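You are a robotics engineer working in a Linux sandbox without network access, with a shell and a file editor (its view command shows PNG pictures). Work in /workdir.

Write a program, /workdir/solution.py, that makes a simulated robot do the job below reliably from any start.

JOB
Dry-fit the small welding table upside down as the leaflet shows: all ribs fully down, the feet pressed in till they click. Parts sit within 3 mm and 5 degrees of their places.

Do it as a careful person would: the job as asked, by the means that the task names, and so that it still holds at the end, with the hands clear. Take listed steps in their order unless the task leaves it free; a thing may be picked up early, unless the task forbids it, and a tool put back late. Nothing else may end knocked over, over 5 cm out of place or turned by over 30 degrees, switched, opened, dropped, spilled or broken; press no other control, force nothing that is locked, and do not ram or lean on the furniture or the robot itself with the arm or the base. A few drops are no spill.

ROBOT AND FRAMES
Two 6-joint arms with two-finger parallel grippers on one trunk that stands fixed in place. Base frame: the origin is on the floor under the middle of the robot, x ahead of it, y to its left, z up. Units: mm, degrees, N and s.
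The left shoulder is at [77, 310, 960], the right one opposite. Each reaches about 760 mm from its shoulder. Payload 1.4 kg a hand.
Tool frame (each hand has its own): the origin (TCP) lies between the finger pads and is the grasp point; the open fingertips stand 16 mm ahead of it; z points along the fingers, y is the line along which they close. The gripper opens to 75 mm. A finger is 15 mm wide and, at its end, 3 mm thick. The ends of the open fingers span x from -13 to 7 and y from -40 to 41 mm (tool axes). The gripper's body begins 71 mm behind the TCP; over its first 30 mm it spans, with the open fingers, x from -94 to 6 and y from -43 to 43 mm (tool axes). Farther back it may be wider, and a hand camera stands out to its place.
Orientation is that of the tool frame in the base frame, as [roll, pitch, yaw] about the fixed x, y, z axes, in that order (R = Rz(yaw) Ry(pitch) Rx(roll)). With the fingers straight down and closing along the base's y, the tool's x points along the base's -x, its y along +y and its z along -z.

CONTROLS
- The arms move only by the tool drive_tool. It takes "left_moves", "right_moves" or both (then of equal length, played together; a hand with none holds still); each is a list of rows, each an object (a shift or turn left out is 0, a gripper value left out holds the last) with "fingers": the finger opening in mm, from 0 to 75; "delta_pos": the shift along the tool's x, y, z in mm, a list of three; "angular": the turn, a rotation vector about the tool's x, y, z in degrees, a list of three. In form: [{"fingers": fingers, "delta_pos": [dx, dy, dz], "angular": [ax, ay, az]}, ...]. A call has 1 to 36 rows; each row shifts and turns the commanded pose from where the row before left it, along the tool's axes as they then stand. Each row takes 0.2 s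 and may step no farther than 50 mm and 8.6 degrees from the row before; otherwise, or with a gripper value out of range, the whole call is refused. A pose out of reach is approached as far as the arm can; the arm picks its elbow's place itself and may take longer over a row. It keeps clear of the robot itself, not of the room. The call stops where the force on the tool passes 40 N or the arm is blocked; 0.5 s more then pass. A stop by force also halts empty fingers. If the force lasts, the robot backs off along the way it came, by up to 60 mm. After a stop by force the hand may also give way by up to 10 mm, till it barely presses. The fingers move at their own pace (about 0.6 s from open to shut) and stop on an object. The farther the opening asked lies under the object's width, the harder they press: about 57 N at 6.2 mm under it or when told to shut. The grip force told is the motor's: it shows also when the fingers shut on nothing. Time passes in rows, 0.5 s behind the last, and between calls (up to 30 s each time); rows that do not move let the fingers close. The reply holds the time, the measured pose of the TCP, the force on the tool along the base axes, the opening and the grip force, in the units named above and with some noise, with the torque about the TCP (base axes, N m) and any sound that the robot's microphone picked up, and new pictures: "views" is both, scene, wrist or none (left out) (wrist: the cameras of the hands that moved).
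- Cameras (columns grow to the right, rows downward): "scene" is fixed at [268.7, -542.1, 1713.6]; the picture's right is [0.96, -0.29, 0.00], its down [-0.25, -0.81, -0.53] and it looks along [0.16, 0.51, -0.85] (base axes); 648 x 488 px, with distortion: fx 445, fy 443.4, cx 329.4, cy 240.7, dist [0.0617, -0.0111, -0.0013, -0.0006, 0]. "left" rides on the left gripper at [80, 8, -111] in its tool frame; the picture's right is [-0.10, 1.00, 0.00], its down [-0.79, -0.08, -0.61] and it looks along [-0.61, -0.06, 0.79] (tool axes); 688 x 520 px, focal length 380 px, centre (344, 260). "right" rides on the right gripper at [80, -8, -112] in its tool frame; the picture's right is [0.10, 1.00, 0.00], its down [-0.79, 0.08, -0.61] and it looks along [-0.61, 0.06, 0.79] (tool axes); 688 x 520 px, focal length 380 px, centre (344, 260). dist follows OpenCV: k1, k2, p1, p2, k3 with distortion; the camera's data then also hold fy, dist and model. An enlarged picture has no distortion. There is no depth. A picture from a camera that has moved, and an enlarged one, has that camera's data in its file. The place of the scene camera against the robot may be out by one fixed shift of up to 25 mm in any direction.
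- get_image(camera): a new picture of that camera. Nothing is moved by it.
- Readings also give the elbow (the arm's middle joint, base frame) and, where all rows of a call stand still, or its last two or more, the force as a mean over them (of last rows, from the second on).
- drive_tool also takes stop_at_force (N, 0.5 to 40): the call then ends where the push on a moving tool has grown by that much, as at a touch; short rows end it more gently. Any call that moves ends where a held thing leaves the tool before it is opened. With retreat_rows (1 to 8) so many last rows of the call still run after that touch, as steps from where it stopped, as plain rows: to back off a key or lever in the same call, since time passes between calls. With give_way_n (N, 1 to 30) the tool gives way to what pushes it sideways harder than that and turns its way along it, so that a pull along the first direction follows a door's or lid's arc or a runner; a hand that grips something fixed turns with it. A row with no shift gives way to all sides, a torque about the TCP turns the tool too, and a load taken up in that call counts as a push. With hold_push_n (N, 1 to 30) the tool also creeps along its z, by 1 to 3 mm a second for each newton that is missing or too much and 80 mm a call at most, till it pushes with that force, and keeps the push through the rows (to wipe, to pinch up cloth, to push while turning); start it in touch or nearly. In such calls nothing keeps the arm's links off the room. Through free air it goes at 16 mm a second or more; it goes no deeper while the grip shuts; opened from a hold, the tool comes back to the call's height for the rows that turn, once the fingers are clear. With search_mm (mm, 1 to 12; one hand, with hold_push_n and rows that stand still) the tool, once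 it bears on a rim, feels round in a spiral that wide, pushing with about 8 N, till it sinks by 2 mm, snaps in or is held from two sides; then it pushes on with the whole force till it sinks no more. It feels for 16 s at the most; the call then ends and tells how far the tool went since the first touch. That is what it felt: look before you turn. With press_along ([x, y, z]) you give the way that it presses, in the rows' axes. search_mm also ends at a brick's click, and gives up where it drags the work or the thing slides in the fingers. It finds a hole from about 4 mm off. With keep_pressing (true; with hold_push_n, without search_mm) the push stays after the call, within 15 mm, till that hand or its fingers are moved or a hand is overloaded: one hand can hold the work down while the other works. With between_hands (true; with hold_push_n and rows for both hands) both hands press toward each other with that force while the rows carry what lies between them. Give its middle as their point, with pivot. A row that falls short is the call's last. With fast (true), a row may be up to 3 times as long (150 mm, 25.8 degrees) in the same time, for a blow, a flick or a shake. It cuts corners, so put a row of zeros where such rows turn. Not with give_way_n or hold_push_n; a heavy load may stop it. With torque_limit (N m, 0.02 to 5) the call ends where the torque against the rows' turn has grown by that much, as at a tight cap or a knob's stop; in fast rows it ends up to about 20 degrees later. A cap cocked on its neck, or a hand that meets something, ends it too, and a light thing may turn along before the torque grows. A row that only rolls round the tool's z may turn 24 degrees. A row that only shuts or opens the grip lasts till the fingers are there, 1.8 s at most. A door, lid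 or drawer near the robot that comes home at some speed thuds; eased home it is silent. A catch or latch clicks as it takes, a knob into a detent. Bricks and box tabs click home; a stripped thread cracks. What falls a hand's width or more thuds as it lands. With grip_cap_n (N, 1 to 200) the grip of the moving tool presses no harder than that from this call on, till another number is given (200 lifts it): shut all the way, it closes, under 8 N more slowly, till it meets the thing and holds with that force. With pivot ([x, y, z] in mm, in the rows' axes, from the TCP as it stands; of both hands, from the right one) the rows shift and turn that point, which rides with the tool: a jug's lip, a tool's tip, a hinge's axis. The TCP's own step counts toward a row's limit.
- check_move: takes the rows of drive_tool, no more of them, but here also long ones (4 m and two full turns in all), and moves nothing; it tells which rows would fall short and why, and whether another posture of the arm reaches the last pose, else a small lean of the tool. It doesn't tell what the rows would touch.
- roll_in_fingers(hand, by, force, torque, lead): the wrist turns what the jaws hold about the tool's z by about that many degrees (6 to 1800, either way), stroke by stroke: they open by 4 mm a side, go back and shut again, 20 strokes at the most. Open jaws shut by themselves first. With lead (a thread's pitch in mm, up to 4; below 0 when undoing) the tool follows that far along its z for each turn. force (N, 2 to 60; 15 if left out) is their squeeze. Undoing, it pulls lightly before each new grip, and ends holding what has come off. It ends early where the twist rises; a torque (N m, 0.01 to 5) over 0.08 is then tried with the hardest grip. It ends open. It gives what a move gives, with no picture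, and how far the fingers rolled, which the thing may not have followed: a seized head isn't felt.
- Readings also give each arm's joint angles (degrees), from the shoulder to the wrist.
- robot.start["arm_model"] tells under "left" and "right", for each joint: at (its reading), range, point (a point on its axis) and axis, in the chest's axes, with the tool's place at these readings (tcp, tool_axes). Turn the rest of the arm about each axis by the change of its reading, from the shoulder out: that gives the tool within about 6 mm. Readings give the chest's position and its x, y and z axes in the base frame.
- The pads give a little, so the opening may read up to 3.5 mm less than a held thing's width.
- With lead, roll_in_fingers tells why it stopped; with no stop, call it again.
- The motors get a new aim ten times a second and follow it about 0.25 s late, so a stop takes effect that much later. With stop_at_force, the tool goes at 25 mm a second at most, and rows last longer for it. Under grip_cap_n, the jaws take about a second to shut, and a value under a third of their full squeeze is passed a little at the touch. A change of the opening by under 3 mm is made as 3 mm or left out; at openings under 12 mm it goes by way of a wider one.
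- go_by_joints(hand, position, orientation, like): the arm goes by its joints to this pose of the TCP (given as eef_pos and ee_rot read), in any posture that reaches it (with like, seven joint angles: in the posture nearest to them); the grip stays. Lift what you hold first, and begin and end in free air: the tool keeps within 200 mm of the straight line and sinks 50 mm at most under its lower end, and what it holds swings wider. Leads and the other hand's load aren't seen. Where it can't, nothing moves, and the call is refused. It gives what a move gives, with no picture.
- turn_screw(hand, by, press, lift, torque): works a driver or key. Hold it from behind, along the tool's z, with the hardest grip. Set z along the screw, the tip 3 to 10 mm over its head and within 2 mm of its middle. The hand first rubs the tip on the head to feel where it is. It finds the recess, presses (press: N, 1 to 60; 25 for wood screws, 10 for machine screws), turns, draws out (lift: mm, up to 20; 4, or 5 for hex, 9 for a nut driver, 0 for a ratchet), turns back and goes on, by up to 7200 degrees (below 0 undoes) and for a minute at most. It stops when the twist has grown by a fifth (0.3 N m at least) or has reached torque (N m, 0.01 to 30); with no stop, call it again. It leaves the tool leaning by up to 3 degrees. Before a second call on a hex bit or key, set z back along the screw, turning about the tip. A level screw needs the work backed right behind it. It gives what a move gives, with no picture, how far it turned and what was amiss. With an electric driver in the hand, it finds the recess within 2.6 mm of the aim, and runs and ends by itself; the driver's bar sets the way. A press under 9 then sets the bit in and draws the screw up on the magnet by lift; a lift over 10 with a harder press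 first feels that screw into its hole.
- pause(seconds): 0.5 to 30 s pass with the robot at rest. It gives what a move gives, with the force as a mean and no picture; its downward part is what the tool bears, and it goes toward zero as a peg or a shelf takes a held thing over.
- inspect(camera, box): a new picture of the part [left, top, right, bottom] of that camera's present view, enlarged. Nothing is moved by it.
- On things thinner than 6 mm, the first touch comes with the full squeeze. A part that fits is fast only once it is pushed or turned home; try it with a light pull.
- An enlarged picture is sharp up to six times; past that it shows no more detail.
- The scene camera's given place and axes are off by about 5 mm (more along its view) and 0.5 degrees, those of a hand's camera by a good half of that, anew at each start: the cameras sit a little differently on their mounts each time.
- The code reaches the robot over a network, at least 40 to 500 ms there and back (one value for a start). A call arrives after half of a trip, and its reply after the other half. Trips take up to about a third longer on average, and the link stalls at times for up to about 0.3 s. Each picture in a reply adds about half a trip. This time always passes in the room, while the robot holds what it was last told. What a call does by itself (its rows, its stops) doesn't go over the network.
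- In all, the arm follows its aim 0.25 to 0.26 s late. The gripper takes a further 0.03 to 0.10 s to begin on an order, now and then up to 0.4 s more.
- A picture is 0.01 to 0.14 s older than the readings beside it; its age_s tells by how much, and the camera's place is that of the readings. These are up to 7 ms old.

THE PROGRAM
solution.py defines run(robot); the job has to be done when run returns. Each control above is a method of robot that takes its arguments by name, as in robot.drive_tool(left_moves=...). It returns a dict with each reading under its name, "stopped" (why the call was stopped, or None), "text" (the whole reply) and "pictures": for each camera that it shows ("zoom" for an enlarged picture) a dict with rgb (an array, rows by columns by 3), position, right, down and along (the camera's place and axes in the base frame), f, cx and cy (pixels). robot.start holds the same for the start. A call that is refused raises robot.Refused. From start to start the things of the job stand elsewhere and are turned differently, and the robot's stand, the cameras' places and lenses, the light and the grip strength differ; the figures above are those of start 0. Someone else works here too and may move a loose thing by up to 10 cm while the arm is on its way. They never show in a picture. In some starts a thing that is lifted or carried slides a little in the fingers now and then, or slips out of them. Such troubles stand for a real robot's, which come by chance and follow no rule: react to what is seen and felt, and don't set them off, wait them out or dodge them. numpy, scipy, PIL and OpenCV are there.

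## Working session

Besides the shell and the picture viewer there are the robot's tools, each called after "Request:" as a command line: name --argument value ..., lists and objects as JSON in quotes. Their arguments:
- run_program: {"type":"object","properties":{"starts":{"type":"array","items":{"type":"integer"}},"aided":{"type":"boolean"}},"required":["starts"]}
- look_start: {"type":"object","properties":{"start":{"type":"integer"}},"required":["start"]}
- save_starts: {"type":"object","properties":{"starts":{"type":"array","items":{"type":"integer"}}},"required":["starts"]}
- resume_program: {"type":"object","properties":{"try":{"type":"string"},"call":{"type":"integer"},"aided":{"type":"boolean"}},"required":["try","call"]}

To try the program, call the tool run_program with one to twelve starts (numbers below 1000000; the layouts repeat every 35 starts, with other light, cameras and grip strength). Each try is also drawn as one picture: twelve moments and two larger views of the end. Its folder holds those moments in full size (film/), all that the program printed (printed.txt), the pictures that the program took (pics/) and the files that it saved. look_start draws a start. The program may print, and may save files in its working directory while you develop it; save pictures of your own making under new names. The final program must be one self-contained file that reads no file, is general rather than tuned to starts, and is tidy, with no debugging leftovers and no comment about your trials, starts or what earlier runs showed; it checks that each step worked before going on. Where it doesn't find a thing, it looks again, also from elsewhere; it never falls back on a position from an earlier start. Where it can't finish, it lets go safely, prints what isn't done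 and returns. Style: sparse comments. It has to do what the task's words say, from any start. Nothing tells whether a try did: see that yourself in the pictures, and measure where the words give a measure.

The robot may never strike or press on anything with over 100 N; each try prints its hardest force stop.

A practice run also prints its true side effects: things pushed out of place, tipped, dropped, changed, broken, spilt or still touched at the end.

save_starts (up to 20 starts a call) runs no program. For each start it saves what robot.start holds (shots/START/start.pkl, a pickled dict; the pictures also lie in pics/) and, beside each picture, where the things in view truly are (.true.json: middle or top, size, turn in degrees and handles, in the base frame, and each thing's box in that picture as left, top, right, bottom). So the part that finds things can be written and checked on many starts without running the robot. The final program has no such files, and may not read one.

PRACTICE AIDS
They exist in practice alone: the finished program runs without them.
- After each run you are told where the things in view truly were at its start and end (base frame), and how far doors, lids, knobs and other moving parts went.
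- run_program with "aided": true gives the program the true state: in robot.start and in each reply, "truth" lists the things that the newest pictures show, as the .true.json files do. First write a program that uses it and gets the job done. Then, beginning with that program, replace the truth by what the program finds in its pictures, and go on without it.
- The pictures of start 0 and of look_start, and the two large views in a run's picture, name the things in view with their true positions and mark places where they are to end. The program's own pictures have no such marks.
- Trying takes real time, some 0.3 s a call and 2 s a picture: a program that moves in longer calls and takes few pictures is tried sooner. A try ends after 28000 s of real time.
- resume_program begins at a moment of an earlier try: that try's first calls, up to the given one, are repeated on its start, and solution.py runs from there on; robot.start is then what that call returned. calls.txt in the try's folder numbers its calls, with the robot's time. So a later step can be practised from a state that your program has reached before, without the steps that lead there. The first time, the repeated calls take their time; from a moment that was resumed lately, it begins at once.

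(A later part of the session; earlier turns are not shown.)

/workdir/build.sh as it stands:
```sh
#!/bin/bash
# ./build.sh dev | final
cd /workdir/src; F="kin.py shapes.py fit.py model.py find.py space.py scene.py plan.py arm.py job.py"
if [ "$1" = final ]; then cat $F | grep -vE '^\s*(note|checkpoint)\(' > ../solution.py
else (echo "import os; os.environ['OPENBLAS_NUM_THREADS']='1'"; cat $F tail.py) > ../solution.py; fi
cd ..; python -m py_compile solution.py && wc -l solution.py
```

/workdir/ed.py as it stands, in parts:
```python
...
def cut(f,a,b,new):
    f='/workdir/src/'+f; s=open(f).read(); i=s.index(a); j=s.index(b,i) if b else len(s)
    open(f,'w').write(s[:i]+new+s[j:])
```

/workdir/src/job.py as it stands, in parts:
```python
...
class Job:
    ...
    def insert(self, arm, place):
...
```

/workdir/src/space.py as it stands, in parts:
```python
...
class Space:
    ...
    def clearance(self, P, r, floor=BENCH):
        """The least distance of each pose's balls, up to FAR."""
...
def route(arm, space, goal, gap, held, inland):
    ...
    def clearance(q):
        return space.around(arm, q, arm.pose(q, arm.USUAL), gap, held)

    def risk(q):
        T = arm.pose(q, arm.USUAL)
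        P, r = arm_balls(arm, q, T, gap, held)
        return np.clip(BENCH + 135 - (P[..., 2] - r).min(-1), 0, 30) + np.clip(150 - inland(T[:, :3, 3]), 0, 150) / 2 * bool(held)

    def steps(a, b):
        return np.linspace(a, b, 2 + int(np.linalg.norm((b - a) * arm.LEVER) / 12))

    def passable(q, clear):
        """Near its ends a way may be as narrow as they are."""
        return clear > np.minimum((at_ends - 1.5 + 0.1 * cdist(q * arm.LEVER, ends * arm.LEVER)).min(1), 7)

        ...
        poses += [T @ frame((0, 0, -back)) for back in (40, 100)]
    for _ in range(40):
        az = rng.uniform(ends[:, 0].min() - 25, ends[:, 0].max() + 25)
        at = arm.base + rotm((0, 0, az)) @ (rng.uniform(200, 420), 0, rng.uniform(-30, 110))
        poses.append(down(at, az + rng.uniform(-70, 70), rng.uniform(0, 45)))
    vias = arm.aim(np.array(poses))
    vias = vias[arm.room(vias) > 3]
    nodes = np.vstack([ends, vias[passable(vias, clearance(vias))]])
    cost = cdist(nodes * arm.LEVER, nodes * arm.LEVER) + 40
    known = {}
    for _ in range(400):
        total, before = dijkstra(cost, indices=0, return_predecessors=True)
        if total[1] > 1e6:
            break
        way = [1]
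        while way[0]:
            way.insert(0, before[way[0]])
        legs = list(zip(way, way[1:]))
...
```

```bash
cd /workdir && cat ed.py && cat > e7.py <<'E'
from ed import *
cut('src/space.py', "    cost = cdist(nodes * arm.LEVER, nodes * arm.LEVER) + 40\n", None, '''    length, risks = cdist(nodes * arm.LEVER, nodes * arm.LEVER), risk(nodes)
    cost = 40 + length * (1 + np.minimum.outer(risks, risks) / 12)
    known, best, least = {}, None, 1e6
    for attempt in range(400):
        total, before = dijkstra(cost, indices=0, return_predecessors=True)
        if total[1] >= least * (1 - attempt / 300 * bool(best)) - 1:
            break
        way = [1]
        while way[0]:
            way.insert(0, before[way[0]])
        legs = list(zip(way, way[1:]))
        for a, b in set(legs) - set(known):
            q = steps(nodes[a], nodes[b])
            c = known[a, b] = clearance(q)
            known[b, a] = c[::-1]
            extra = (np.maximum(30 - c, 0) ** 2).sum() / 5 + risk(q).sum() if passable(q, c).all() else 1e7
            cost[a, b] = cost[b, a] = 40 + length[a, b] + extra
        if sum(cost[leg] for leg in legs) < least:
            best, least = legs, sum(cost[leg] for leg in legs)
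    return best and (np.vstack([steps(nodes[a], nodes[b]) for a, b in best]), np.concatenate([known[leg] for leg in best]))
''')
E
python e7.py && tail -25 src/space.py && (python dry.py "[6,12,3]" & python dry.py "[0,1,2]" ; wait)
```

```text
def sub(f,*pairs):
    f='/workdir/src/'+f; s=open(f).read()
    for a,b in zip(pairs[::2],pairs[1::2]):
        assert s.count(a)==1,(f,a,s.count(a))
        s=s.replace(a,b)
    open(f,'w').write(s)
def cut(f,a,b,new):
    f='/workdir/src/'+f; s=open(f).read(); i=s.index(a); j=s.index(b,i) if b else len(s)
    open(f,'w').write(s[:i]+new+s[j:])Traceback (most recent call last):
  File "/workdir/e7.py", line 2, in <module>
    cut('src/space.py', "    cost = cdist(nodes * arm.LEVER, nodes * arm.LEVER) + 40\n", None, '''    length, risks = cdist(nodes * arm.LEVER, nodes * arm.LEVER), risk(nodes)
    ~~~^^^^^^^^^^^^^^^^^^^^^^^^^^^^^^^^^^^^^^^^^^^^^^^^^^^^^^^^^^^^^^^^^^^^^^^^^^^^^^^^^^^^^^^^^^^^^^^^^^^^^^^^^^^^^^^^^^^^^^^^^^^^^^^^^^^^^^^^^^^^^^^^^^^^^^^^^^^^^^^^^^^^^^^
        cost = 40 + length * (1 + np.minimum.outer(risks, risks) / 12)
        ^^^^^^^^^^^^^^^^^^^^^^^^^^^^^^^^^^^^^^^^^^^^^^^^^^^^^^^^^^^^^^
    ...<17 lines>...
        return best and (np.vstack([steps(nodes[a], nodes[b]) for a, b in best]), np.concatenate([known[leg] for leg in best]))
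        ^^^^^^^^^^^^^^^^^^^^^^^^^^^^^^^^^^^^^^^^^^^^^^^^^^^^^^^^^^^^^^^^^^^^^^^^^^^^^^^^^^^^^^^^^^^^^^^^^^^^^^^^^^^^^^^^^^^^^^^
    ''')
    ^^^^
  File "/workdir/ed.py", line 8, in cut
    f='/workdir/src/'+f; s=open(f).read(); i=s.index(a); j=s.index(b,i) if b else len(s)
                           ~~~~^^^
FileNotFoundError: [Errno 2] No such file or directory: '/workdir/src/src/space.py'
```

```bash
cd /workdir && sed -i "s#'src/space.py'#'space.py'#" e7.py && python e7.py && (python dry.py "[6,12,3]" & python dry.py "[0,1,2]" ; wait)
```

```text
0 slide[-60. -30.]-30 l4 l4 l6 l7 r6 r5 r14 r8 r5 r5 l8 l16 l3 l5 r13 r7 r5 r5 rows 4468 10s
6 l> r> slide[-140.    0.]0 l10 l7 l5 l14 r5 r5 r12 r8 r5 r5 l5 l14 l6 lR29> l9 r14 r5 r7 r4 rows 5319 14s
1 l13 l9 l4 l4 r4 r4 r16 r8 r3 r3 r6 l9 r5 l3 r7 r10 r4 l18 rows 4719 12s
12 r> slide[-160.  -30.]0 l5 l4 l3 l3 r6 r5 r8 r7 r6 r6 l3 l10 l5 l12 r10 r5 r6 r12 rows 4969 14s
2 l5 l6 l10 l13 r4 r4 r8 r6 r3 r3 r12 r18 l4 l7 r9 r5 r5 r9 rows 4537 15s
3 slide[-40. -30.]-30 l4 l4 l5 l5 r4 r4 r6 r5 r4 r4 l8 l12 l3 l5 r9 r6 r6 lR25> l5 rows 4858 20s
```

```bash
cd /workdir && ls sc | wc -l; (python dry.py "range(0,18)" 1 > a.txt & python dry.py "range(18,35)" 1 > b.txt; wait); cat a.txt b.txt | cut -c1-220
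```

```text
34
0 slide[-60.   0.]-45 l4 l4 l5 l5 r6 r6 r9 r7 r5 r6 l8 l11 l3 l4 l13 r7 r6 r5 rows 4666 10s
1 l15 l10 l4 l4 r4 r3 r15 r8 r3 r3 r6 l9 r5 l3 r7 r10 r4 l12 rows 4725 13s
2 l6 l6 l10 l20 r4 r4 r7 r6 r3 r3 r12 r17 l4 l8 r9 r6 r5 r9 rows 4546 15s
3 slide[-40. -30.]-30 l4 l4 l5 l6 r4 r4 r5 r5 r4 r4 l9 l13 l3 l6 r8 r6 r6 lR24> l5 rows 4916 21s
4 slide[-120.   30.]0 l4 l4 l5 l6 r4 r3 r7 r5 r3 r3 l7 r12 l15 l> r3 r9 r6 r7 r8 rows 4887 14s
5 slide[-100.  -30.]-45 l4 l4 l6 l7 r6 r5 r14 r10 r6 r6 l9 l16 l19 l> r3 l13 r7 r5 r4 rows 4790 12s
6 l> r> slide[-140.    0.]15 l7 l6 l5 l15 r4 r6 r5 r5 r7 r8 l14 l4 l8 lR30> l8 r6 r12 r4 r6 rows 5154 14s
7 l9 l7 l4 l4 r4 r5 r4 r4 r7 r10 r8 l5 l8 l14 r6 l7 r4 l6 rows 4578 12s
8 slide[-80. -30.]-15 l8 l5 l3 l4 r4 r3 r7 r5 r3 r11 r6 l5 l4 l3 r5 r8 r4 r5 rows 4623 13s
9 l9 l7 l4 l4 r4 r4 r3 r4 r6 r8 l17 l5 l8 l5 r5 l6 r5 r> l5 rows 4837 15s
10 l4 l4 l7 l18 r5 r4 r11 r7 r4 r4 l9 r11 l3 l5 r12 r7 r5 r4 rows 4575 12s
11 slide[-120.    0.]15 l6 l5 l4 l4 r5 r5 r5 r5 r8 r13 l13 l4 l8 l8 r4 r6 r4 r6 rows 4632 10s
12 r> slide[-160.  -30.]0 l5 l4 l3 l3 r6 r6 r8 r7 r6 r6 l4 l11 l5 l13 r10 r5 r6 r13 rows 4957 12s
13 l> slide[-80.   0.]30 l5 l4 l4 l4 r7 r8 r7 r7 r10 r12 l9 l6 l18 l19 l10 r5 r> l5 r9 rows 4990 13s
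14 slide[-140.    0.]0 l5 l4 l4 l3 r4 r4 r3 r4 r5 r8 l9 l3 l5 l9 r4 r10 r3 r5 rows 4717 12s
15 l3 l4 l5 l6 r4 r3 r6 r5 r3 r4 l6 l12 l3 l6 r9 r5 r7 l8 rows 4485 11s
17 slide[-140.    0.]0 l6 l4 l3 l3 r4 r5 r4 r4 r6 r7 l12 l4 l6 l6 r4 r8 r3 r6 rows 4730 11s
18 slide[-100.    0.]0 l8 l5 l4 l3 r5 r4 r11 r7 r4 r4 r9 l5 l5 l7 r6 r9 r4 r8 rows 4684 13s
19 r> slide[-100.   60.]0 l4 l4 l6 l8 r4 r4 r7 r5 r4 r4 l7 r9 l6 l> r3 r8 r5 r4 r4 rows 5015 14s
20 l15 l12 l5 l4 r5 r5 r4 r5 r7 r8 r8 l6 l11 l7 r6 r12 r4 r8 rows 4575 13s
21 slide[-80.   0.]0 l8 l6 l4 l3 r4 r4 r8 r6 r5 r5 l13 l6 l5 l5 r5 r8 r3 r5 rows 4561 12s
22 slide[-80.  60.]-15 l7 l5 l4 l10 r5 r4 r7 r6 r5 r6 r8 l6 l4 l14 r5 r8 r3 r4 rows 4660 11s
23 slide[-80.  30.]0 l3 l4 l5 l7 r4 r4 r8 r6 r5 r6 l7 l14 l6 r27 r9 r5 r4 r4 rows 4617 11s
24 r16 l12 l6 l6 r5 r5 r8 r7 r6 r8 l7 l> r5 l8 l13 r12 r5 r6 r4 rows 4805 13s
25 l3 l3 l4 l4 r5 r4 r9 r6 r4 r4 l6 l10 l3 l4 l9 r6 r5 r4 rows 4444 12s
26 l9 l7 l4 l8 r4 r4 r4 r4 r5 r6 r5 l5 l10 l4 r5 r9 r4 r> r5 rows 4822 17s
27 r13 l10 l5 l5 r5 r4 r9 r7 r6 r6 l6 l> r5 l6 l13 l7 r5 r7 r4 rows 4883 14s
28 slide[-40.   0.]15 l10 l8 l5 l6 r6 r6 r5 r5 r9 r> l> l5 r8 l6 l9 l10 r8 l6 r5 r8 rows 5142 13s
29 l12 l9 l4 l4 r5 r6 r4 r4 r9 r11 l22 l5 l9 l5 r7 l7 r4 l8 rows 4650 12s
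30 l> slide[-40. -30.]15 l8 l7 l4 l4 r5 r5 r5 r5 r6 r8 r6 l5 l9 l8 r7 l6 r4 r6 rows 4835 12s
31 r> slide[-80.   0.]0 l4 l4 l3 l3 r5 r4 r10 r7 r4 r5 l8 l5 l4 l6 r7 r12 r4 r5 rows 4773 12s
32 r15 l11 l5 l5 r4 r4 r4 r4 r6 r7 l> r5 l6 l11 l4 r5 l7 r4 r6 rows 4897 14s
33 slide[-20.   0.]30 r8 l8 l4 l4 r4 r4 r5 r4 r5 r7 l6 r6 l4 l10 r5 r4 r5 r11 rows 4813 12s
34 l9 l7 l4 l4 r4 r4 r4 r4 r6 r7 l17 l5 l8 l4 r5 l6 r4 r> l5 rows 4847 14s
```

```bash
cd /workdir && echo '{"most":12}' > conf.json && ./build.sh dev && cat S
```

```text
2321 solution.py
#!/bin/bash
# S run : one line a start
for d in /workdir/runs/$(printf %03d $1)_start*; do f=$d/log.txt
echo "${d##*start}: ins $(grep -c ' seen ' $f) snap $(grep -c 'heard: snap' $f) hops $(grep -c HOP $f) stops $(grep -c 'passed its limit' $f) $(grep -E 'TROUBLE|CRASH' $f | sed -E 's/^([0-9]+) [0-9]+ (TROUBLE )?/\1:/; s/Trouble//; s/Traceback.*//; s/<<.*//' | cut -c1-50 | tr '\n' ' ') $(grep END $f)"; done
```

Request:
run_program --starts '[35,43,45,46,41,38,47,48,49,50]'

```text
start 35: the program ran to its end; ended at 1405 s after 582 calls; force stops 0; side effects: none; picture: runs/034_start35/film.png
truly, at the start (base frame, mm): slotted table plate middle [494.0, -7.0, 743.0], turned -159.0 degrees; long tabbed rib middle [504.0, 297.0, 773.0], turned -3.0 degrees; long tabbed rib middle [502.0, 261.0, 773.0], turned -3.0 degrees; long tabbed rib middle [500.0, 225.0, 773.0], turned -3.0 degrees; long tabbed rib middle [498.0, 189.0, 773.0], turned -3.0 degrees; short cross rib middle [567.0, -210.0, 770.0], turned -1.0 degrees; short cross rib middle [567.0, -246.0, 770.0], turned -1.0 degrees; short cross rib middle [566.0, -282.0, 770.0], turned -1.0 degrees; short cross rib middle [566.0, -318.0, 770.0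], turned -1.0 degrees; short cross rib middle [566.0, -354.0, 770.0], turned -1.0 degrees; short cross rib middle [565.0, -390.0, 770.0], turned -1.0 degrees; square tube leg middle [540.0, 405.0, 800.0], turned -153.0 degrees; square tube leg middle [402.0, 399.0, 800.0], turned 58.0 degrees; square tube leg middle [448.0, 510.0, 800.0], turned 64.0 degrees; square tube leg middle [390.0, 496.0, 800.0], turned 113.0 degrees; push-in foot middle [343.0, -293.0, 752.0], turned -155.0 degrees
truly, at the end (base frame, mm): slotted table plate middle [435.0, -34.0, 743.0], turned 172.0 degrees; long tabbed rib middle [447.0, 50.0, 765.0], turned -8.0 degrees; long tabbed rib middle [442.0, 14.0, 765.0], turned -8.0 degrees; long tabbed rib middle [423.0, -119.0, 765.0], turned -8.0 degrees; long tabbed rib middle [428.0, -83.0, 765.0], turned -8.0 degrees; short cross rib middle [301.0, -15.0, 768.0], turned 82.0 degrees; short cross rib middle [337.0, -21.0, 768.0], turned 82.0 degrees; short cross rib middle [402.0, -30.0, 768.0], turned 82.0 degrees; short cross rib middle [468.0, -39.0, 768.0], turned 82.0 degrees; short cross rib middle [569.0, -54.0, 768.0], turned 82.0 degrees; short cross rib middle [533.0, -49.0, 768.0], turned 82.0 degrees; square tube leg middle [542.0, -118.0, 806.0], turned 172.0 degrees; square tube leg middle [560.0, 15.0, 806.0], turned -8.0 degrees; square tube leg middle [310.0, -85.0, 806.0], turned -98.0 degrees; square tube leg middle [328.0, 48.0, 806.0], turned 82.0 degrees; push-in foot middle [328.0, 48.0, 866.0], turned -7.0 degrees

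start 43: the program ran to its end; ended at 11056 s after 4019 calls; force stops 0; side effects: none; picture: runs/034_start43/film.png
truly, at the start (base frame, mm): slotted table plate middle [436.0, -41.0, 743.0], turned 18.0 degrees; long tabbed rib middle [386.0, 296.0, 773.0], turned 3.0 degrees; long tabbed rib middle [388.0, 260.0, 773.0], turned 3.0 degrees; long tabbed rib middle [390.0, 224.0, 773.0], turned 3.0 degrees; long tabbed rib middle [392.0, 188.0, 773.0], turned 3.0 degrees; short cross rib middle [384.0, -252.0, 770.0], turned 36.0 degrees; short cross rib middle [405.0, -282.0, 770.0], turned 36.0 degrees; short cross rib middle [426.0, -311.0, 770.0], turned 36.0 degrees; short cross rib middle [447.0, -340.0, 770.0], turned 36.0 degrees; short cross rib middle [468.0, -369.0, 770.0], turned 36.0 degrees; short cross rib middle [489.0, -398.0, 770.0], turned 36.0 degrees; square tube leg middle [461.0, 367.0, 800.0], turned 104.0 degrees; square tube leg middle [376.0, 421.0, 800.0], turned -174.0 degrees; square tube leg middle [257.0, 135.0, 800.0], turned 40.0 degrees; square tube leg middle [361.0, 358.0, 800.0], turned 56.0 degrees; push-in foot middle [205.0, -472.0, 752.0], turned -93.0 degrees
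truly, at the end (base frame, mm): slotted table plate middle [350.0, -40.0, 743.0], turned 2.0 degrees; long tabbed rib middle [346.0, 45.0, 765.0], turned 2.0 degrees; long tabbed rib middle [351.0, -89.0, 765.0], turned 2.0 degrees; long tabbed rib middle [353.0, -125.0, 765.0], turned 2.0 degrees; long tabbed rib middle [347.0, 9.0, 765.0], turned 2.0 degrees; short cross rib middle [382.0, -39.0, 768.0], turned 92.0 degrees; short cross rib middle [316.0, -41.0, 768.0], turned 92.0 degrees; short cross rib middle [484.0, -35.0, 768.0], turned 92.0 degrees; short cross rib middle [448.0, -36.0, 768.0], turned 92.0 degrees; short cross rib middle [250.0, -44.0, 768.0], turned 92.0 degrees; short cross rib middle [250.0, -222.0, 742.0], turned 27.0 degrees; square tube leg middle [461.0, 367.0, 800.0], turned 104.0 degrees; square tube leg middle [376.0, 421.0, 800.0], turned -174.0 degrees; square tube leg middle [257.0, 135.0, 800.0], turned 40.0 degrees; square tube leg middle [361.0, 358.0, 800.0], turned 56.0 degrees; push-in foot middle [205.0, -472.0, 752.0], turned -93.0 degrees
                  ~~^~~
ZeroDivisionError: division by zero

start 45: the program ran to its end; ended at 1513 s after 605 calls; force stops 0; side effects: none; picture: runs/034_start45/film.png
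truly, at the start (base frame, mm): slotted table plate middle [444.0, -46.0, 743.0], turned -6.0 degrees; long tabbed rib middle [444.0, 307.0, 773.0], turned -1.0 degrees; long tabbed rib middle [444.0, 271.0, 773.0], turned -1.0 degrees; long tabbed rib middle [443.0, 235.0, 773.0], turned -1.0 degrees; long tabbed rib middle [443.0, 199.0, 773.0], turned -1.0 degrees; short cross rib middle [552.0, -241.0, 770.0], turned -14.0 degrees; short cross rib middle [543.0, -276.0, 770.0], turned -14.0 degrees; short cross rib middle [535.0, -311.0, 770.0], turned -14.0 degrees; short cross rib middle [526.0, -346.0, 770.0], turned -14.0 degrees; short cross rib middle [517.0, -381.0, 770.0], turned -14.0 degrees; short cross rib middle [508.0, -416.0, 770.0], turned -14.0 degrees; square tube leg middle [281.0, 386.0, 800.0], turned -78.0 degrees; square tube leg middle [407.0, 138.0, 800.0], turned 43.0 degrees; square tube leg middle [494.0, 125.0, 800.0], turned -97.0 degrees; square tube leg middle [494.0, 411.0, 800.0], turned -156.0 degrees; push-in foot middle [319.0, -368.0, 752.0], turned 169.0 degrees
truly, at the end (base frame, mm): slotted table plate middle [443.0, -45.0, 743.0], turned -7.0 degrees; long tabbed rib middle [453.0, 39.0, 765.0], turned -7.0 degrees; long tabbed rib middle [449.0, 3.0, 765.0], turned -7.0 degrees; long tabbed rib middle [437.0, -94.0, 765.0], turned -7.0 degrees; long tabbed rib middle [433.0, -130.0, 765.0], turned -7.0 degrees; short cross rib middle [309.0, -30.0, 768.0], turned 83.0 degrees; short cross rib middle [345.0, -34.0, 768.0], turned 83.0 degrees; short cross rib middle [577.0, -61.0, 768.0], turned 83.0 degrees; short cross rib middle [542.0, -57.0, 768.0], turned 83.0 degrees; short cross rib middle [410.0, -42.0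, 768.0], turned 83.0 degrees; short cross rib middle [476.0, -49.0, 768.0], turned 83.0 degrees; square tube leg middle [335.0, 35.0, 806.0], turned 173.0 degrees; square tube leg middle [551.0, -126.0, 806.0], turned -7.0 degrees; square tube leg middle [319.0, -99.0, 806.0], turned 174.0 degrees; square tube leg middle [568.0, 7.0, 806.0], turned 173.0 degrees; push-in foot middle [319.0, -99.0, 866.0], turned -6.0 degrees

start 46: the program ran to its end; ended at 1979 s after 755 calls; force stops 0; side effects: none; picture: runs/034_start46/film.png
truly, at the start (base frame, mm): slotted table plate middle [436.0, -95.0, 743.0], turned 76.0 degrees; long tabbed rib middle [454.0, 224.0, 773.0], turned -1.0 degrees; long tabbed rib middle [453.0, 188.0, 773.0], turned -1.0 degrees; long tabbed rib middle [453.0, 152.0, 773.0], turned -1.0 degrees; long tabbed rib middle [453.0, 116.0, 773.0], turned -1.0 degrees; short cross rib middle [518.0, -316.0, 770.0], turned 10.0 degrees; short cross rib middle [524.0, -352.0, 770.0], turned 10.0 degrees; short cross rib middle [531.0, -387.0, 770.0], turned 10.0 degrees; short cross rib middle [537.0, -422.0, 770.0], turned 10.0 degrees; short cross rib middle [543.0, -458.0, 770.0], turned 10.0 degrees; short cross rib middle [550.0, -493.0, 770.0], turned 10.0 degrees; square tube leg middle [321.0, 316.0, 800.0], turned -25.0 degrees; square tube leg middle [447.0, 311.0, 800.0], turned -148.0 degrees; square tube leg middle [517.0, 329.0, 800.0], turned 141.0 degrees; square tube leg middle [629.0, 286.0, 800.0], turned 176.0 degrees; push-in foot middle [290.0, -318.0, 752.0], turned -93.0 degrees
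truly, at the end (base frame, mm): slotted table plate middle [336.0, -89.0, 743.0], turned 90.0 degrees; long tabbed rib middle [421.0, -88.0, 765.0], turned -90.0 degrees; long tabbed rib middle [385.0, -89.0, 765.0], turned -90.0 degrees; long tabbed rib middle [287.0, -89.0, 765.0], turned -90.0 degrees; long tabbed rib middle [251.0, -90.0, 765.0], turned -90.0 degrees; short cross rib middle [336.0, -122.0, 768.0], turned 0.0 degrees; short cross rib middle [335.0, -56.0, 768.0], turned 0.0 degrees; short cross rib middle [336.0, -224.0, 768.0], turned 0.0 degrees; short cross rib middle [336.0, -188.0, 768.0], turned 0.0 degrees; short cross rib middle [335.0, 10.0, 768.0], turned 1.0 degrees; short cross rib middle [335.0, 46.0, 768.0], turned 0.0 degrees; square tube leg middle [402.0, 28.0, 806.0], turned -90.0 degrees; square tube leg middle [404.0, -206.0, 806.0], turned 90.0 degrees; square tube leg middle [270.0, -207.0, 806.0], turned 90.0 degrees; square tube leg middle [268.0, 27.0, 806.0], turned 90.0 degrees; push-in foot middle [270.0, -207.0, 866.0], turned -180.0 degrees

start 41: the program ran to its end; ended at 1881 s after 650 calls; force stops 0; side effects: none; picture: runs/034_start41/film.png
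truly, at the start (base frame, mm): slotted table plate middle [567.0, 2.0, 743.0], turned -94.0 degrees; long tabbed rib middle [547.0, 316.0, 773.0], turned -2.0 degrees; long tabbed rib middle [546.0, 281.0, 773.0], turned -2.0 degrees; long tabbed rib middle [545.0, 245.0, 773.0], turned -2.0 degrees; long tabbed rib middle [544.0, 209.0, 773.0], turned -2.0 degrees; short cross rib middle [551.0, -197.0, 770.0], turned 3.0 degrees; short cross rib middle [553.0, -233.0, 770.0], turned 3.0 degrees; short cross rib middle [555.0, -269.0, 770.0], turned 3.0 degrees; short cross rib middle [557.0, -305.0, 770.0], turned 3.0 degrees; short cross rib middle [558.0, -341.0, 770.0], turned 3.0 degrees; short cross rib middle [560.0, -377.0, 770.0], turned 3.0 degrees; square tube leg middle [399.0, 98.0, 800.0], turned -36.0 degrees; square tube leg middle [533.0, 371.0, 800.0], turned -53.0 degrees; square tube leg middle [502.0, 558.0, 800.0], turned -23.0 degrees; square tube leg middle [790.0, 236.0, 800.0], turned -150.0 degrees; push-in foot middle [510.0, -487.0, 752.0], turned -57.0 degrees
truly, at the end (base frame, mm): slotted table plate middle [424.0, -5.0, 743.0], turned -95.0 degrees; long tabbed rib middle [339.0, 2.0, 765.0], turned -95.0 degrees; long tabbed rib middle [508.0, -12.0, 765.0], turned -95.0 degrees; long tabbed rib middle [473.0, -9.0, 765.0], turned -95.0 degrees; long tabbed rib middle [374.0, -1.0, 765.0], turned -95.0 degrees; short cross rib middle [413.0, -140.0, 768.0], turned -4.0 degrees; short cross rib middle [415.0, -104.0, 768.0], turned -5.0 degrees; short cross rib middle [426.0, 28.0, 768.0], turned -4.0 degrees; short cross rib middle [421.0, -38.0, 768.0], turned -4.0 degrees; short cross rib middle [431.0, 94.0, 768.0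], turned -4.0 degrees; short cross rib middle [434.0, 130.0, 768.0], turned -5.0 degrees; square tube leg middle [499.0, 106.0, 806.0], turned -5.0 degrees; square tube leg middle [481.0, -127.0, 806.0], turned -95.0 degrees; square tube leg middle [366.0, 118.0, 806.0], turned -95.0 degrees; square tube leg middle [347.0, -117.0, 806.0], turned 85.0 degrees; push-in foot middle [347.0, -117.0, 866.0], turned -5.0 degrees

start 38: the program ran to its end; ended at 1557 s after 641 calls; force stops 0; side effects: none; picture: runs/034_start38/film.png
truly, at the start (base frame, mm): slotted table plate middle [438.0, -8.0, 743.0], turned 4.0 degrees; long tabbed rib middle [427.0, 281.0, 773.0], turned 24.0 degrees; long tabbed rib middle [441.0, 248.0, 773.0], turned 24.0 degrees; long tabbed rib middle [456.0, 215.0, 773.0], turned 24.0 degrees; long tabbed rib middle [470.0, 182.0, 773.0], turned 24.0 degrees; short cross rib middle [488.0, -242.0, 770.0], turned -2.0 degrees; short cross rib middle [486.0, -278.0, 770.0], turned -2.0 degrees; short cross rib middle [485.0, -314.0, 770.0], turned -2.0 degrees; short cross rib middle [484.0, -350.0, 770.0], turned -2.0 degrees; short cross rib middle [483.0, -386.0, 770.0], turned -2.0 degrees; short cross rib middle [482.0, -422.0, 770.0], turned -2.0 degrees; square tube leg middle [371.0, 482.0, 800.0], turned 94.0 degrees; square tube leg middle [570.0, 386.0, 800.0], turned 105.0 degrees; square tube leg middle [306.0, 388.0, 800.0], turned 80.0 degrees; square tube leg middle [402.0, 385.0, 800.0], turned -79.0 degrees; push-in foot middle [241.0, 81.0, 752.0], turned -139.0 degrees
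truly, at the end (base frame, mm): slotted table plate middle [400.0, -40.0, 743.0], turned 4.0 degrees; long tabbed rib middle [403.0, -89.0, 765.0], turned 4.0 degrees; long tabbed rib middle [406.0, -125.0, 765.0], turned 4.0 degrees; long tabbed rib middle [397.0, 9.0, 765.0], turned 4.0 degrees; long tabbed rib middle [394.0, 45.0, 765.0], turned 4.0 degrees; short cross rib middle [535.0, -31.0, 768.0], turned 94.0 degrees; short cross rib middle [367.0, -43.0, 768.0], turned 94.0 degrees; short cross rib middle [433.0, -38.0, 768.0], turned 94.0 degrees; short cross rib middle [499.0, -34.0, 768.0], turned 94.0 degrees; short cross rib middle [301.0, -47.0, 768.0], turned 94.0 degrees; short cross rib middle [265.0, -50.0, 768.0], turned 94.0 degrees; square tube leg middle [512.0, 35.0, 806.0], turned 94.0 degrees; square tube leg middle [279.0, 19.0, 806.0], turned 5.0 degrees; square tube leg middle [521.0, -100.0, 806.0], turned -86.0 degrees; square tube leg middle [287.0, -115.0, 806.0], turned -176.0 degrees; push-in foot middle [512.0, 35.0, 866.0], turned 4.0 degrees

start 47: the program ran to its end; ended at 1746 s after 693 calls; force stops 0; side effects: none; picture: runs/034_start47/film.png
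truly, at the start (base frame, mm): slotted table plate middle [524.0, 11.0, 743.0], turned -93.0 degrees; long tabbed rib middle [461.0, 336.0, 773.0], turned 2.0 degrees; long tabbed rib middle [462.0, 300.0, 773.0], turned 2.0 degrees; long tabbed rib middle [464.0, 264.0, 773.0], turned 2.0 degrees; long tabbed rib middle [465.0, 228.0, 773.0], turned 2.0 degrees; short cross rib middle [566.0, -250.0, 770.0], turned 4.0 degrees; short cross rib middle [569.0, -286.0, 770.0], turned 4.0 degrees; short cross rib middle [571.0, -322.0, 770.0], turned 4.0 degrees; short cross rib middle [574.0, -358.0, 770.0], turned 4.0 degrees; short cross rib middle [577.0, -393.0, 770.0], turned 4.0 degrees; short cross rib middle [580.0, -429.0, 770.0], turned 4.0 degrees; square tube leg middle [662.0, 389.0, 800.0], turned -130.0 degrees; square tube leg middle [563.0, 416.0, 800.0], turned -153.0 degrees; square tube leg middle [429.0, 409.0, 800.0], turned 25.0 degrees; square tube leg middle [350.0, 451.0, 800.0], turned 143.0 degrees; push-in foot middle [680.0, -154.0, 752.0], turned 112.0 degrees
truly, at the end (base frame, mm): slotted table plate middle [362.0, -39.0, 743.0], turned -93.0 degrees; long tabbed rib middle [277.0, -35.0, 765.0], turned -93.0 degrees; long tabbed rib middle [411.0, -42.0, 765.0], turned -93.0 degrees; long tabbed rib middle [313.0, -37.0, 765.0], turned -93.0 degrees; long tabbed rib middle [447.0, -44.0, 765.0], turned -93.0 degrees; short cross rib middle [363.0, -6.0, 768.0], turned -3.0 degrees; short cross rib middle [360.0, -72.0, 768.0], turned -3.0 degrees; short cross rib middle [369.0, 96.0, 768.0], turned -3.0 degrees; short cross rib middle [367.0, 60.0, 768.0], turned -3.0 degrees; short cross rib middle [357.0, -138.0, 768.0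], turned -3.0 degrees; short cross rib middle [355.0, -174.0, 768.0], turned -3.0 degrees; square tube leg middle [289.0, -153.0, 806.0], turned 88.0 degrees; square tube leg middle [423.0, -160.0, 806.0], turned 87.0 degrees; square tube leg middle [301.0, 81.0, 806.0], turned -3.0 degrees; square tube leg middle [435.0, 74.0, 806.0], turned 87.0 degrees; push-in foot middle [289.0, -153.0, 866.0], turned 178.0 degrees

start 48: the program ran to its end; ended at 1618 s after 631 calls; force stops 0; side effects: none; picture: runs/034_start48/film.png
truly, at the start (base frame, mm): slotted table plate middle [532.0, 115.0, 743.0], turned -88.0 degrees; long tabbed rib middle [501.0, 445.0, 773.0], turned -5.0 degrees; long tabbed rib middle [497.0, 409.0, 773.0], turned -5.0 degrees; long tabbed rib middle [494.0, 374.0, 773.0], turned -5.0 degrees; long tabbed rib middle [491.0, 338.0, 773.0], turned -5.0 degrees; short cross rib middle [577.0, -87.0, 770.0], turned -4.0 degrees; short cross rib middle [574.0, -123.0, 770.0], turned -4.0 degrees; short cross rib middle [572.0, -159.0, 770.0], turned -4.0 degrees; short cross rib middle [569.0, -195.0, 770.0], turned -4.0 degrees; short cross rib middle [566.0, -230.0, 770.0], turned -4.0 degrees; short cross rib middle [564.0, -266.0, 770.0], turned -4.0 degrees; square tube leg middle [378.0, 589.0, 800.0], turned 98.0 degrees; square tube leg middle [386.0, 183.0, 800.0], turned -112.0 degrees; square tube leg middle [709.0, 468.0, 800.0], turned 70.0 degrees; square tube leg middle [701.0, 295.0, 800.0], turned 133.0 degrees; push-in foot middle [361.0, -8.0, 752.0], turned -134.0 degrees
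truly, at the end (base frame, mm): slotted table plate middle [450.0, 119.0, 743.0], turned -57.0 degrees; long tabbed rib middle [378.0, 73.0, 765.0], turned -57.0 degrees; long tabbed rib middle [408.0, 92.0, 765.0], turned -57.0 degrees; long tabbed rib middle [491.0, 146.0, 765.0], turned -57.0 degrees; long tabbed rib middle [521.0, 166.0, 765.0], turned -57.0 degrees; short cross rib middle [376.0, 233.0, 768.0], turned 33.0 degrees; short cross rib middle [396.0, 202.0, 768.0], turned 33.0 degrees; short cross rib middle [503.0, 36.0, 768.0], turned 33.0 degrees; short cross rib middle [523.0, 6.0, 768.0], turned 33.0 degrees; short cross rib middle [432.0, 147.0, 768.0], turned 33.0 degrees; short cross rib middle [467.0, 91.0, 768.0], turned 33.0 degrees; square tube leg middle [569.0, 58.0, 806.0], turned 33.0 degrees; square tube leg middle [457.0, -15.0, 806.0], turned -57.0 degrees; square tube leg middle [330.0, 181.0, 806.0], turned 33.0 degrees; square tube leg middle [442.0, 254.0, 806.0], turned 33.0 degrees; push-in foot middle [569.0, 58.0, 866.0], turned -147.0 degrees

start 49: the program ran to its end; ended at 1747 s after 702 calls; force stops 0; side effects: none; picture: runs/034_start49/film.png
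truly, at the start (base frame, mm): slotted table plate middle [502.0, 6.0, 743.0], turned 95.0 degrees; long tabbed rib middle [479.0, 315.0, 773.0], turned -6.0 degrees; long tabbed rib middle [475.0, 279.0, 773.0], turned -6.0 degrees; long tabbed rib middle [471.0, 243.0, 773.0], turned -6.0 degrees; long tabbed rib middle [468.0, 207.0, 773.0], turned -6.0 degrees; short cross rib middle [483.0, -194.0, 770.0], turned 7.0 degrees; short cross rib middle [487.0, -229.0, 770.0], turned 7.0 degrees; short cross rib middle [492.0, -265.0, 770.0], turned 7.0 degrees; short cross rib middle [497.0, -301.0, 770.0], turned 7.0 degrees; short cross rib middle [501.0, -336.0, 770.0], turned 7.0 degrees; short cross rib middle [506.0, -372.0, 770.0], turned 7.0 degrees; square tube leg middle [662.0, 309.0, 800.0], turned -10.0 degrees; square tube leg middle [530.0, 414.0, 800.0], turned -24.0 degrees; square tube leg middle [340.0, 385.0, 800.0], turned 42.0 degrees; square tube leg middle [404.0, 406.0, 800.0], turned 171.0 degrees; push-in foot middle [348.0, -514.0, 752.0], turned 76.0 degrees
truly, at the end (base frame, mm): slotted table plate middle [363.0, 5.0, 743.0], turned 95.0 degrees; long tabbed rib middle [447.0, 13.0, 765.0], turned -85.0 degrees; long tabbed rib middle [313.0, 0.0, 765.0], turned -85.0 degrees; long tabbed rib middle [411.0, 9.0, 765.0], turned -85.0 degrees; long tabbed rib middle [278.0, -3.0, 765.0], turned -85.0 degrees; short cross rib middle [359.0, 38.0, 768.0], turned 5.0 degrees; short cross rib middle [365.0, -28.0, 768.0], turned 5.0 degrees; short cross rib middle [374.0, -130.0, 768.0], turned 5.0 degrees; short cross rib middle [371.0, -94.0, 768.0], turned 5.0 degrees; short cross rib middle [353.0, 103.0, 768.0], turned 5.0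 degrees; short cross rib middle [349.0, 140.0, 768.0], turned 5.0 degrees; square tube leg middle [285.0, 115.0, 806.0], turned -85.0 degrees; square tube leg middle [440.0, -106.0, 806.0], turned -85.0 degrees; square tube leg middle [419.0, 127.0, 806.0], turned 5.0 degrees; square tube leg middle [306.0, -118.0, 806.0], turned 95.0 degrees; push-in foot middle [419.0, 127.0, 866.0], turned -85.0 degrees

start 50: the program ran to its end; ended at 1732 s after 651 calls; force stops 0; side effects: none; picture: runs/034_start50/film.png
truly, at the start (base frame, mm): slotted table plate middle [366.0, -43.0, 743.0], turned 177.0 degrees; long tabbed rib middle [405.0, 251.0, 773.0], turned 3.0 degrees; long tabbed rib middle [407.0, 215.0, 773.0], turned 3.0 degrees; long tabbed rib middle [409.0, 179.0, 773.0], turned 3.0 degrees; long tabbed rib middle [410.0, 143.0, 773.0], turned 3.0 degrees; short cross rib middle [443.0, -226.0, 770.0], turned 10.0 degrees; short cross rib middle [449.0, -262.0, 770.0], turned 10.0 degrees; short cross rib middle [455.0, -297.0, 770.0], turned 10.0 degrees; short cross rib middle [462.0, -333.0, 770.0], turned 10.0 degrees; short cross rib middle [468.0, -368.0, 770.0], turned 10.0 degrees; short cross rib middle [474.0, -404.0, 770.0], turned 10.0 degrees; square tube leg middle [403.0, 424.0, 800.0], turned 105.0 degrees; square tube leg middle [220.0, 361.0, 800.0], turned -55.0 degrees; square tube leg middle [479.0, 355.0, 800.0], turned 28.0 degrees; square tube leg middle [528.0, 492.0, 800.0], turned -121.0 degrees; push-in foot middle [209.0, 164.0, 752.0], turned 152.0 degrees
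truly, at the end (base frame, mm): slotted table plate middle [366.0, -41.0, 743.0], turned 177.0 degrees; long tabbed rib middle [370.0, 44.0, 765.0], turned -3.0 degrees; long tabbed rib middle [368.0, 8.0, 765.0], turned -3.0 degrees; long tabbed rib middle [364.0, -91.0, 765.0], turned -3.0 degrees; long tabbed rib middle [362.0, -126.0, 765.0], turned -3.0 degrees; short cross rib middle [399.0, -43.0, 768.0], turned 87.0 degrees; short cross rib middle [333.0, -40.0, 768.0], turned 87.0 degrees; short cross rib middle [501.0, -48.0, 768.0], turned 87.0 degrees; short cross rib middle [465.0, -46.0, 768.0], turned 87.0 degrees; short cross rib middle [267.0, -36.0, 768.0], turned 87.0 degrees; short cross rib middle [231.0, -34.0, 768.0], turned 87.0 degrees; square tube leg middle [486.0, 19.0, 806.0], turned 87.0 degrees; square tube leg middle [252.0, 31.0, 806.0], turned -3.0 degrees; square tube leg middle [479.0, -114.0, 806.0], turned -3.0 degrees; square tube leg middle [246.0, -102.0, 806.0], turned 87.0 degrees; push-in foot middle [246.0, -102.0, 866.0], turned -3.0 degrees
```

```bash
cd /workdir && ./S 34; W=200 ./L 34 43 'SEEK|HOP|meeting|offered|gripped|TROUBLE|RESYNC' 50
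```

```text
35: ins 18 snap 4 hops 18 stops 0  582 1405 END cpu 48.24
38: ins 19 snap 4 hops 18 stops 0 53:('the plate is not where it was') [<FrameSummar  641 1557 END cpu 58.95
41: ins 18 snap 4 hops 19 stops 0  650 1880 END cpu 53.86
43: ins 10 snap 0 hops 238 stops 0 2031:Lost cross pick 2065:Lost cross pick 2068:('the arm was stopped on its way') [<FrameSum 2908:Lost cross pick 3632:Lost cross pick 3635:('the arm was stopped on its way') [<FrameSum 3683:('a part or its place is out of reach') [] 3731:('a part or its place is out of reach') [] 3779:('a part or its place is out of reach') [] 3827:('a part or its place is out of reach') [] 3875:('a part or its place is out of reach') [] 3923:('a part or its place is out of reach') [] 3971:('a part or its place is out of reach') [] 4019:('a part or its place is out of reach') [] 4019:CRASH   4019 11056 END cpu 404.03
45: ins 19 snap 4 hops 18 stops 0  605 1513 END cpu 50.99
46: ins 22 snap 4 hops 21 stops 0 310:Lost cross insert 549:Jammed('a part does not go in') [<FrameSummary  755 1979 END cpu 78.92
47: ins 19 snap 4 hops 18 stops 0 53:('the plate is not where it was') [<FrameSummar  693 1746 END cpu 60.11
48: ins 20 snap 4 hops 19 stops 0  631 1618 END cpu 53.89
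49: ins 24 snap 4 hops 19 stops 0 465:Jammed('a part does not go in') [<FrameSummary  702 1747 END cpu 57.38
50: ins 20 snap 4 hops 20 stops 0 109:Lost long insert 274:Lost cross pick  651 1732 END cpu 102.74
3371 9549 HOP cross right False 4.24 [291.4 -219.3 784.6] False [2.0 5.0] 5.00 [0.0 0.0 0.0]
3376 9565 gripped 4.60 [1.2 0.4 0.2 0.0 0.2 -0.1]
3385 9590 HOP cross right False 4.24 [290.7 -219.5 784.1] False [2.0 5.0] 5.00 [0.0 0.0 0.0]
3390 9605 gripped 4.60 [1.3 0.4 0.4 0.0 0.1 -0.2]
3399 9630 HOP cross right False 4.24 [291.2 -219.0 784.1] False [2.0 5.0] 5.00 [0.0 0.0 0.0]
3404 9646 gripped 4.60 [0.4 -0.3 0.7 0.0 0.2 -0.1]
3413 9670 HOP cross right False 4.24 [290.8 -219.5 784.2] False [2.0 5.0] 5.00 [0.0 0.0 0.0]
3418 9686 gripped 4.60 [0.4 0.0 1.1 0.1 0.1 -0.1]
3427 9710 HOP cross right False 4.24 [291.9 -220.6 784.1] False [2.0 5.0] 5.00 [0.0 0.0 0.0]
3432 9726 gripped 4.60 [0.8 0.3 0.9 0.0 0.2 0.1]
3441 9750 HOP cross right False 4.24 [290.8 -219.0 784.8] False [2.0 5.0] 5.00 [0.0 0.0 0.0]
3446 9766 gripped 4.60 [0.9 0.3 0.8 0.1 0.2 -0.2]
3455 9790 HOP cross right False 4.24 [291.3 -219.4 784.5] False [2.0 5.0] 5.00 [0.0 0.0 0.0]
3460 9805 gripped 4.60 [0.2 0.2 0.8 0.1 0.2 0.2]
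3469 9830 HOP cross right False 4.24 [291.3 -218.9 784.5] False [2.0 5.0] 5.00 [0.0 0.0 0.0]
3474 9845 gripped 4.60 [0.1 -0.0 0.2 0.1 -0.1 -0.1]
3483 9870 HOP cross right False 4.24 [291.4 -218.6 784.6] False [2.0 5.0] 5.00 [0.0 0.0 0.0]
3488 9886 gripped 4.60 [0.8 0.2 0.3 0.0 0.4 -0.0]
3497 9910 HOP cross right False 4.24 [290.5 -219.0 784.5] False [2.0 5.0] 5.00 [0.0 0.0 0.0]
3502 9926 gripped 4.60 [-0.1 0.0 0.3 -0.0 0.1 0.2]
3508 9941 RESYNC
3514 9959 HOP cross right False 4.22 [288.1 -221.5 788.7] False [2.0 5.0] 5.00 [0.0 0.0 0.0]
3519 9974 gripped 4.40 [0.9 0.6 -0.0 0.1 0.1 -0.1]
3528 9999 HOP cross right False 4.23 [291.9 -218.8 790.1] False [2.0 5.0] 5.00 [0.0 0.0 0.0]
3533 10015 gripped 4.40 [1.7 0.5 0.4 0.0 0.4 -0.1]
3542 10039 HOP cross right False 4.23 [291.8 -219.7 790.7] False [2.0 5.0] 5.00 [0.0 0.0 0.0]
3547 10055 gripped 4.40 [1.2 0.2 1.3 0.0 0.3 -0.1]
3556 10079 HOP cross right False 4.23 [291.3 -218.9 790.4] False [2.0 5.0] 5.00 [0.0 0.0 0.0]
3561 10095 gripped 4.40 [1.0 0.4 0.3 -0.1 0.5 -0.2]
3570 10119 HOP cross right False 4.23 [291.7 -219.8 790.6] False [2.0 5.0] 5.00 [0.0 0.0 0.0]
3575 10135 gripped 4.40 [0.7 0.2 -0.2 0.1 0.0 -0.2]
3584 10160 HOP cross right False 4.23 [290.3 -219.8 790.5] False [2.0 5.0] 5.00 [0.0 0.0 0.0]
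3589 10175 gripped 4.40 [-0.1 0.8 0.3 0.1 -0.1 0.0]
3598 10200 HOP cross right False 4.23 [291.4 -219.9 790.7] False [2.0 5.0] 5.00 [0.0 0.0 0.0]
3603 10215 gripped 4.40 [0.8 0.2 0.7 0.1 0.0 0.2]
3612 10240 HOP cross right False 4.23 [291.1 -219.6 790.3] False [2.0 5.0] 5.00 [0.0 0.0 0.0]
3617 10256 gripped 4.40 [1.3 -0.3 1.2 0.0 0.2 -0.2]
3626 10280 HOP cross right False 4.23 [291.9 -218.7 790.7] False [2.0 5.0] 5.00 [0.0 0.0 0.0]
3631 10296 gripped 4.40 [0.7 0.0 0.7 -0.1 0.3 -0.2]
3632 10298 TROUBLE Lost cross pick
3635 10300 TROUBLE Trouble('the arm was stopped on its way') [<FrameSummary file solution.py, line 1819 in search>]
3683 10390 SEEK cross 184.42 0.76 429.43 [252.4 -216.2 742.7] 87.67
3683 10390 TROUBLE Trouble('a part or its place is out of reach') []
3731 10506 TROUBLE Trouble('a part or its place is out of reach') []
3779 10597 TROUBLE Trouble('a part or its place is out of reach') []
3827 10689 TROUBLE Trouble('a part or its place is out of reach') []
3875 10781 TROUBLE Trouble('a part or its place is out of reach') []
3923 10872 TROUBLE Trouble('a part or its place is out of reach') []
3971 10964 TROUBLE Trouble('a part or its place is out of reach') []
4019 11056 TROUBLE Trouble('a part or its place is out of reach') []
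```

```bash
cd /workdir && grep -E 'HOP|slide|TROUBLE|SEEK' runs/034_start43/log.txt | head -18 | cut -c1-160; ls runs/034_start43/ck | sort -n | head -16 | tr '\n' ' '; cat dbg.py | head -30; for s in 38 47; do W=170 ./L 34 $s . 100000 | grep -B12 -m1 TROUBLE; done
```

```text
50 89 slide 209.15 108.46 112.01
75 154 HOP long left True 6.14 [385.3 230.5 798.3] [352.7 -118.6 790.0] [-1.7 -20.0] 5.00 [0.0 0.0 0.0]
103 233 HOP long left True 4.68 [382.6 266.4 798.1] [350.1 -82.8 790.0] [-1.7 -20.0] 5.00 [0.0 0.0 0.0]
129 302 HOP long left True 3.19 [387.7 195.3 796.8] [344.9 15.8 790.0] [-0.9 -10.0] 5.00 [0.0 0.0 0.0]
155 371 HOP long left True 4.39 [380.4 302.0 798.1] [343.1 51.8 790.0] [13.1 -10.0] 5.00 [0.0 0.0 0.0]
198 487 HOP cross right True 3.55 [384.4 -244.9 792.2] [380.2 -31.3 790.0] [-0.9 -10.0] 5.00 [0.0 0.0 0.0]
229 570 HOP cross right True 3.16 [406.2 -274.1 792.7] [314.8 -34.9 790.0] [-0.9 -10.0] 5.00 [0.0 0.0 0.0]
255 635 HOP cross right True 6.49 [427.2 -303.2 793.0] [482.3 -26.1 790.0] [-1.7 -20.0] 5.00 [0.0 0.0 0.0]
284 713 HOP cross right True 4.97 [448.1 -332.3 793.3] [446.7 -27.8 790.0] [-1.7 -20.0] 5.00 [0.0 0.0 0.0]
311 782 HOP cross right True 3.43 [469.5 -360.9 793.3] [248.7 -37.8 790.0] [-0.9 -10.0] 5.00 [0.0 0.0 0.0]
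339 857 HOP cross right False 5.90 [491.3 -389.9 792.2] False [-1.1 -10.0] 5.00 [0.0 0.0 0.0]
356 911 HOP cross right False 4.77 [372.2 -420.7 786.1] False [-1.1 -10.0] 5.00 [0.0 0.0 0.0]
370 951 HOP cross right False 4.75 [370.8 -420.3 784.8] False [-1.1 -10.0] 5.00 [0.0 0.0 0.0]
384 990 HOP cross right False 4.77 [371.8 -419.8 785.6] False [-1.1 -10.0] 5.00 [0.0 0.0 0.0]
398 1030 HOP cross right False 4.77 [371.6 -419.9 785.2] False [-1.1 -10.0] 5.00 [0.0 0.0 0.0]
412 1070 HOP cross right False 4.76 [371.4 -420.7 786.1] False [-1.1 -10.0] 5.00 [0.0 0.0 0.0]
426 1109 HOP cross right False 4.77 [371.8 -420.5 785.7] False [-1.1 -10.0] 5.00 [0.0 0.0 0.0]
440 1149 HOP cross right False 4.75 [371.1 -420.5 785.0] False [-1.1 -10.0] 5.00 [0.0 0.0 0.0]
50.pkl 75.pkl 103.pkl 129.pkl 155.pkl 198.pkl 229.pkl 255.pkl 284.pkl 311.pkl 339.pkl 356.pkl 370.pkl 384.pkl 398.pkl 412.pkl from dev import *
import json
_t=open('/workdir/src/tail.py').read(); exec(_t[_t.index('def restore'):_t.index('_run = run')])
def rdir(n,s): return f'/workdir/runs/{n:03d}_start{s}'
def ck(n,s,call):
    c=max(int(os.path.basename(f)[:-4]) for f in glob.glob(rdir(n,s)+'/ck/*.pkl') if int(os.path.basename(f)[:-4])<=call)
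    return restore(rdir(n,s)+f'/ck/{c}.pkl')[0]
def shot(n,s,k):
    fs=sorted((f for f in glob.glob(rdir(n,s)+'/pics/*.png') if not os.path.basename(f).startswith('000')),key=lambda f:int(os.path.basename(f).split('_')[0]))
    f=fs[k-1]; j=json.load(open(f[:-3]+'json')); j['rgb']=cv2.imread(f)[...,::-1].copy(); j['hand']=f[:-4].split('_')[-1]; return j
def view_of(job,n,s,k):
    p=shot(n,s,k); arm=job.arms[p['hand']=='right']; st=start(s%35); m0=inv(read_pose(st,arm.hand))@campose(st['pictures'][arm.hand])
    q=arm.solve(campose(p)@inv(m0)); return arm.view((p,(q,arm.gravity(q),np.zeros(6)),10))
import pickle
def views_of(job,n,s,ks):
    E={e['pic']:e for e in pickle.load(open(rdir(n,s)+'/events.pkl','rb'))}; out=[]
    fs=sorted((f for f in glob.glob(rdir(n,s)+'/pics/*.png') if not os.path.basename(f).startswith('000')),key=lambda f:int(os.path.basename(f).split('_')[0]))
    first=min(E)
    for k in ks:
        e=E[k]; f=fs[k-first]; j=json.load(open(f[:-3]+'json')); j['rgb']=cv2.imread(f)[...,::-1].copy()
        arm=job.arms[e['hand']=='right']; v=arm.view((j,(e['q'],arm.gravity(e['q'])-e['effort'],e['slack']),e['gap'])); v.number=k; out.append(v)
    return out
def drops(n,s):
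    for l in open(rdir(n,s)+'/log.txt'):
        w=l.split()
        if w[2:3]==['DROP']: yield int(w[0]),w[3],range(int(w[4]),int(w[5])+1)
50 84 gather long 0 [27.1 27.1 26.4 25.4]
50 84 gather cross 0 [34.0 32.9 31.7 31.2 30.6 30.6]
50 84 gather leg 0 [22.8 22.7 22.0 21.6 7.7 6.8 5.9]
50 84 gather foot 0 [29.9 28.1 26.8 26.5]
50 84 slide 145.46 98.24 114.61
50 84 go right 58 35.87
53 106 plate 0.13 217.98 3.42 [2.0 -0.3 0.2 -0.1 0.3 0.2] [-0.1 0.1 0.0] #23
53 106 plate 0.13 231.25 4.45 [2.7 0.7 0.8 -0.1 0.3 0.1] [3.1 9.8 -1.0] #23
53 106 TROUBLE Trouble('the plate is not where it was') [<FrameSummary file solution.py, line 2135 in bring_plate>]
50 87 gather long 0 [26.8 26.0 26.0 25.6]
50 87 gather cross 0 [36.8 36.6 36.6 35.7 34.5 34.1]
50 87 gather leg 0 [21.6 21.2 21.1 20.7 5.9]
50 87 gather foot 0 [27.7 25.7 25.2 21.0]
50 87 slide 508.02 112.78 138.59
50 87 go left 64 36.97
53 108 plate 0.32 198.19 2.81 [0.2 -1.9 -0.3 0.1 -0.0 0.0] [0.3 -0.1 -0.0] #23
53 108 plate 0.33 208.73 2.36 [1.6 0.3 0.5 -0.1 -0.0 0.1] [-4.0 -9.1 0.1] #23
53 108 TROUBLE Trouble('the plate is not where it was') [<FrameSummary file solution.py, line 2135 in bring_plate>]
```

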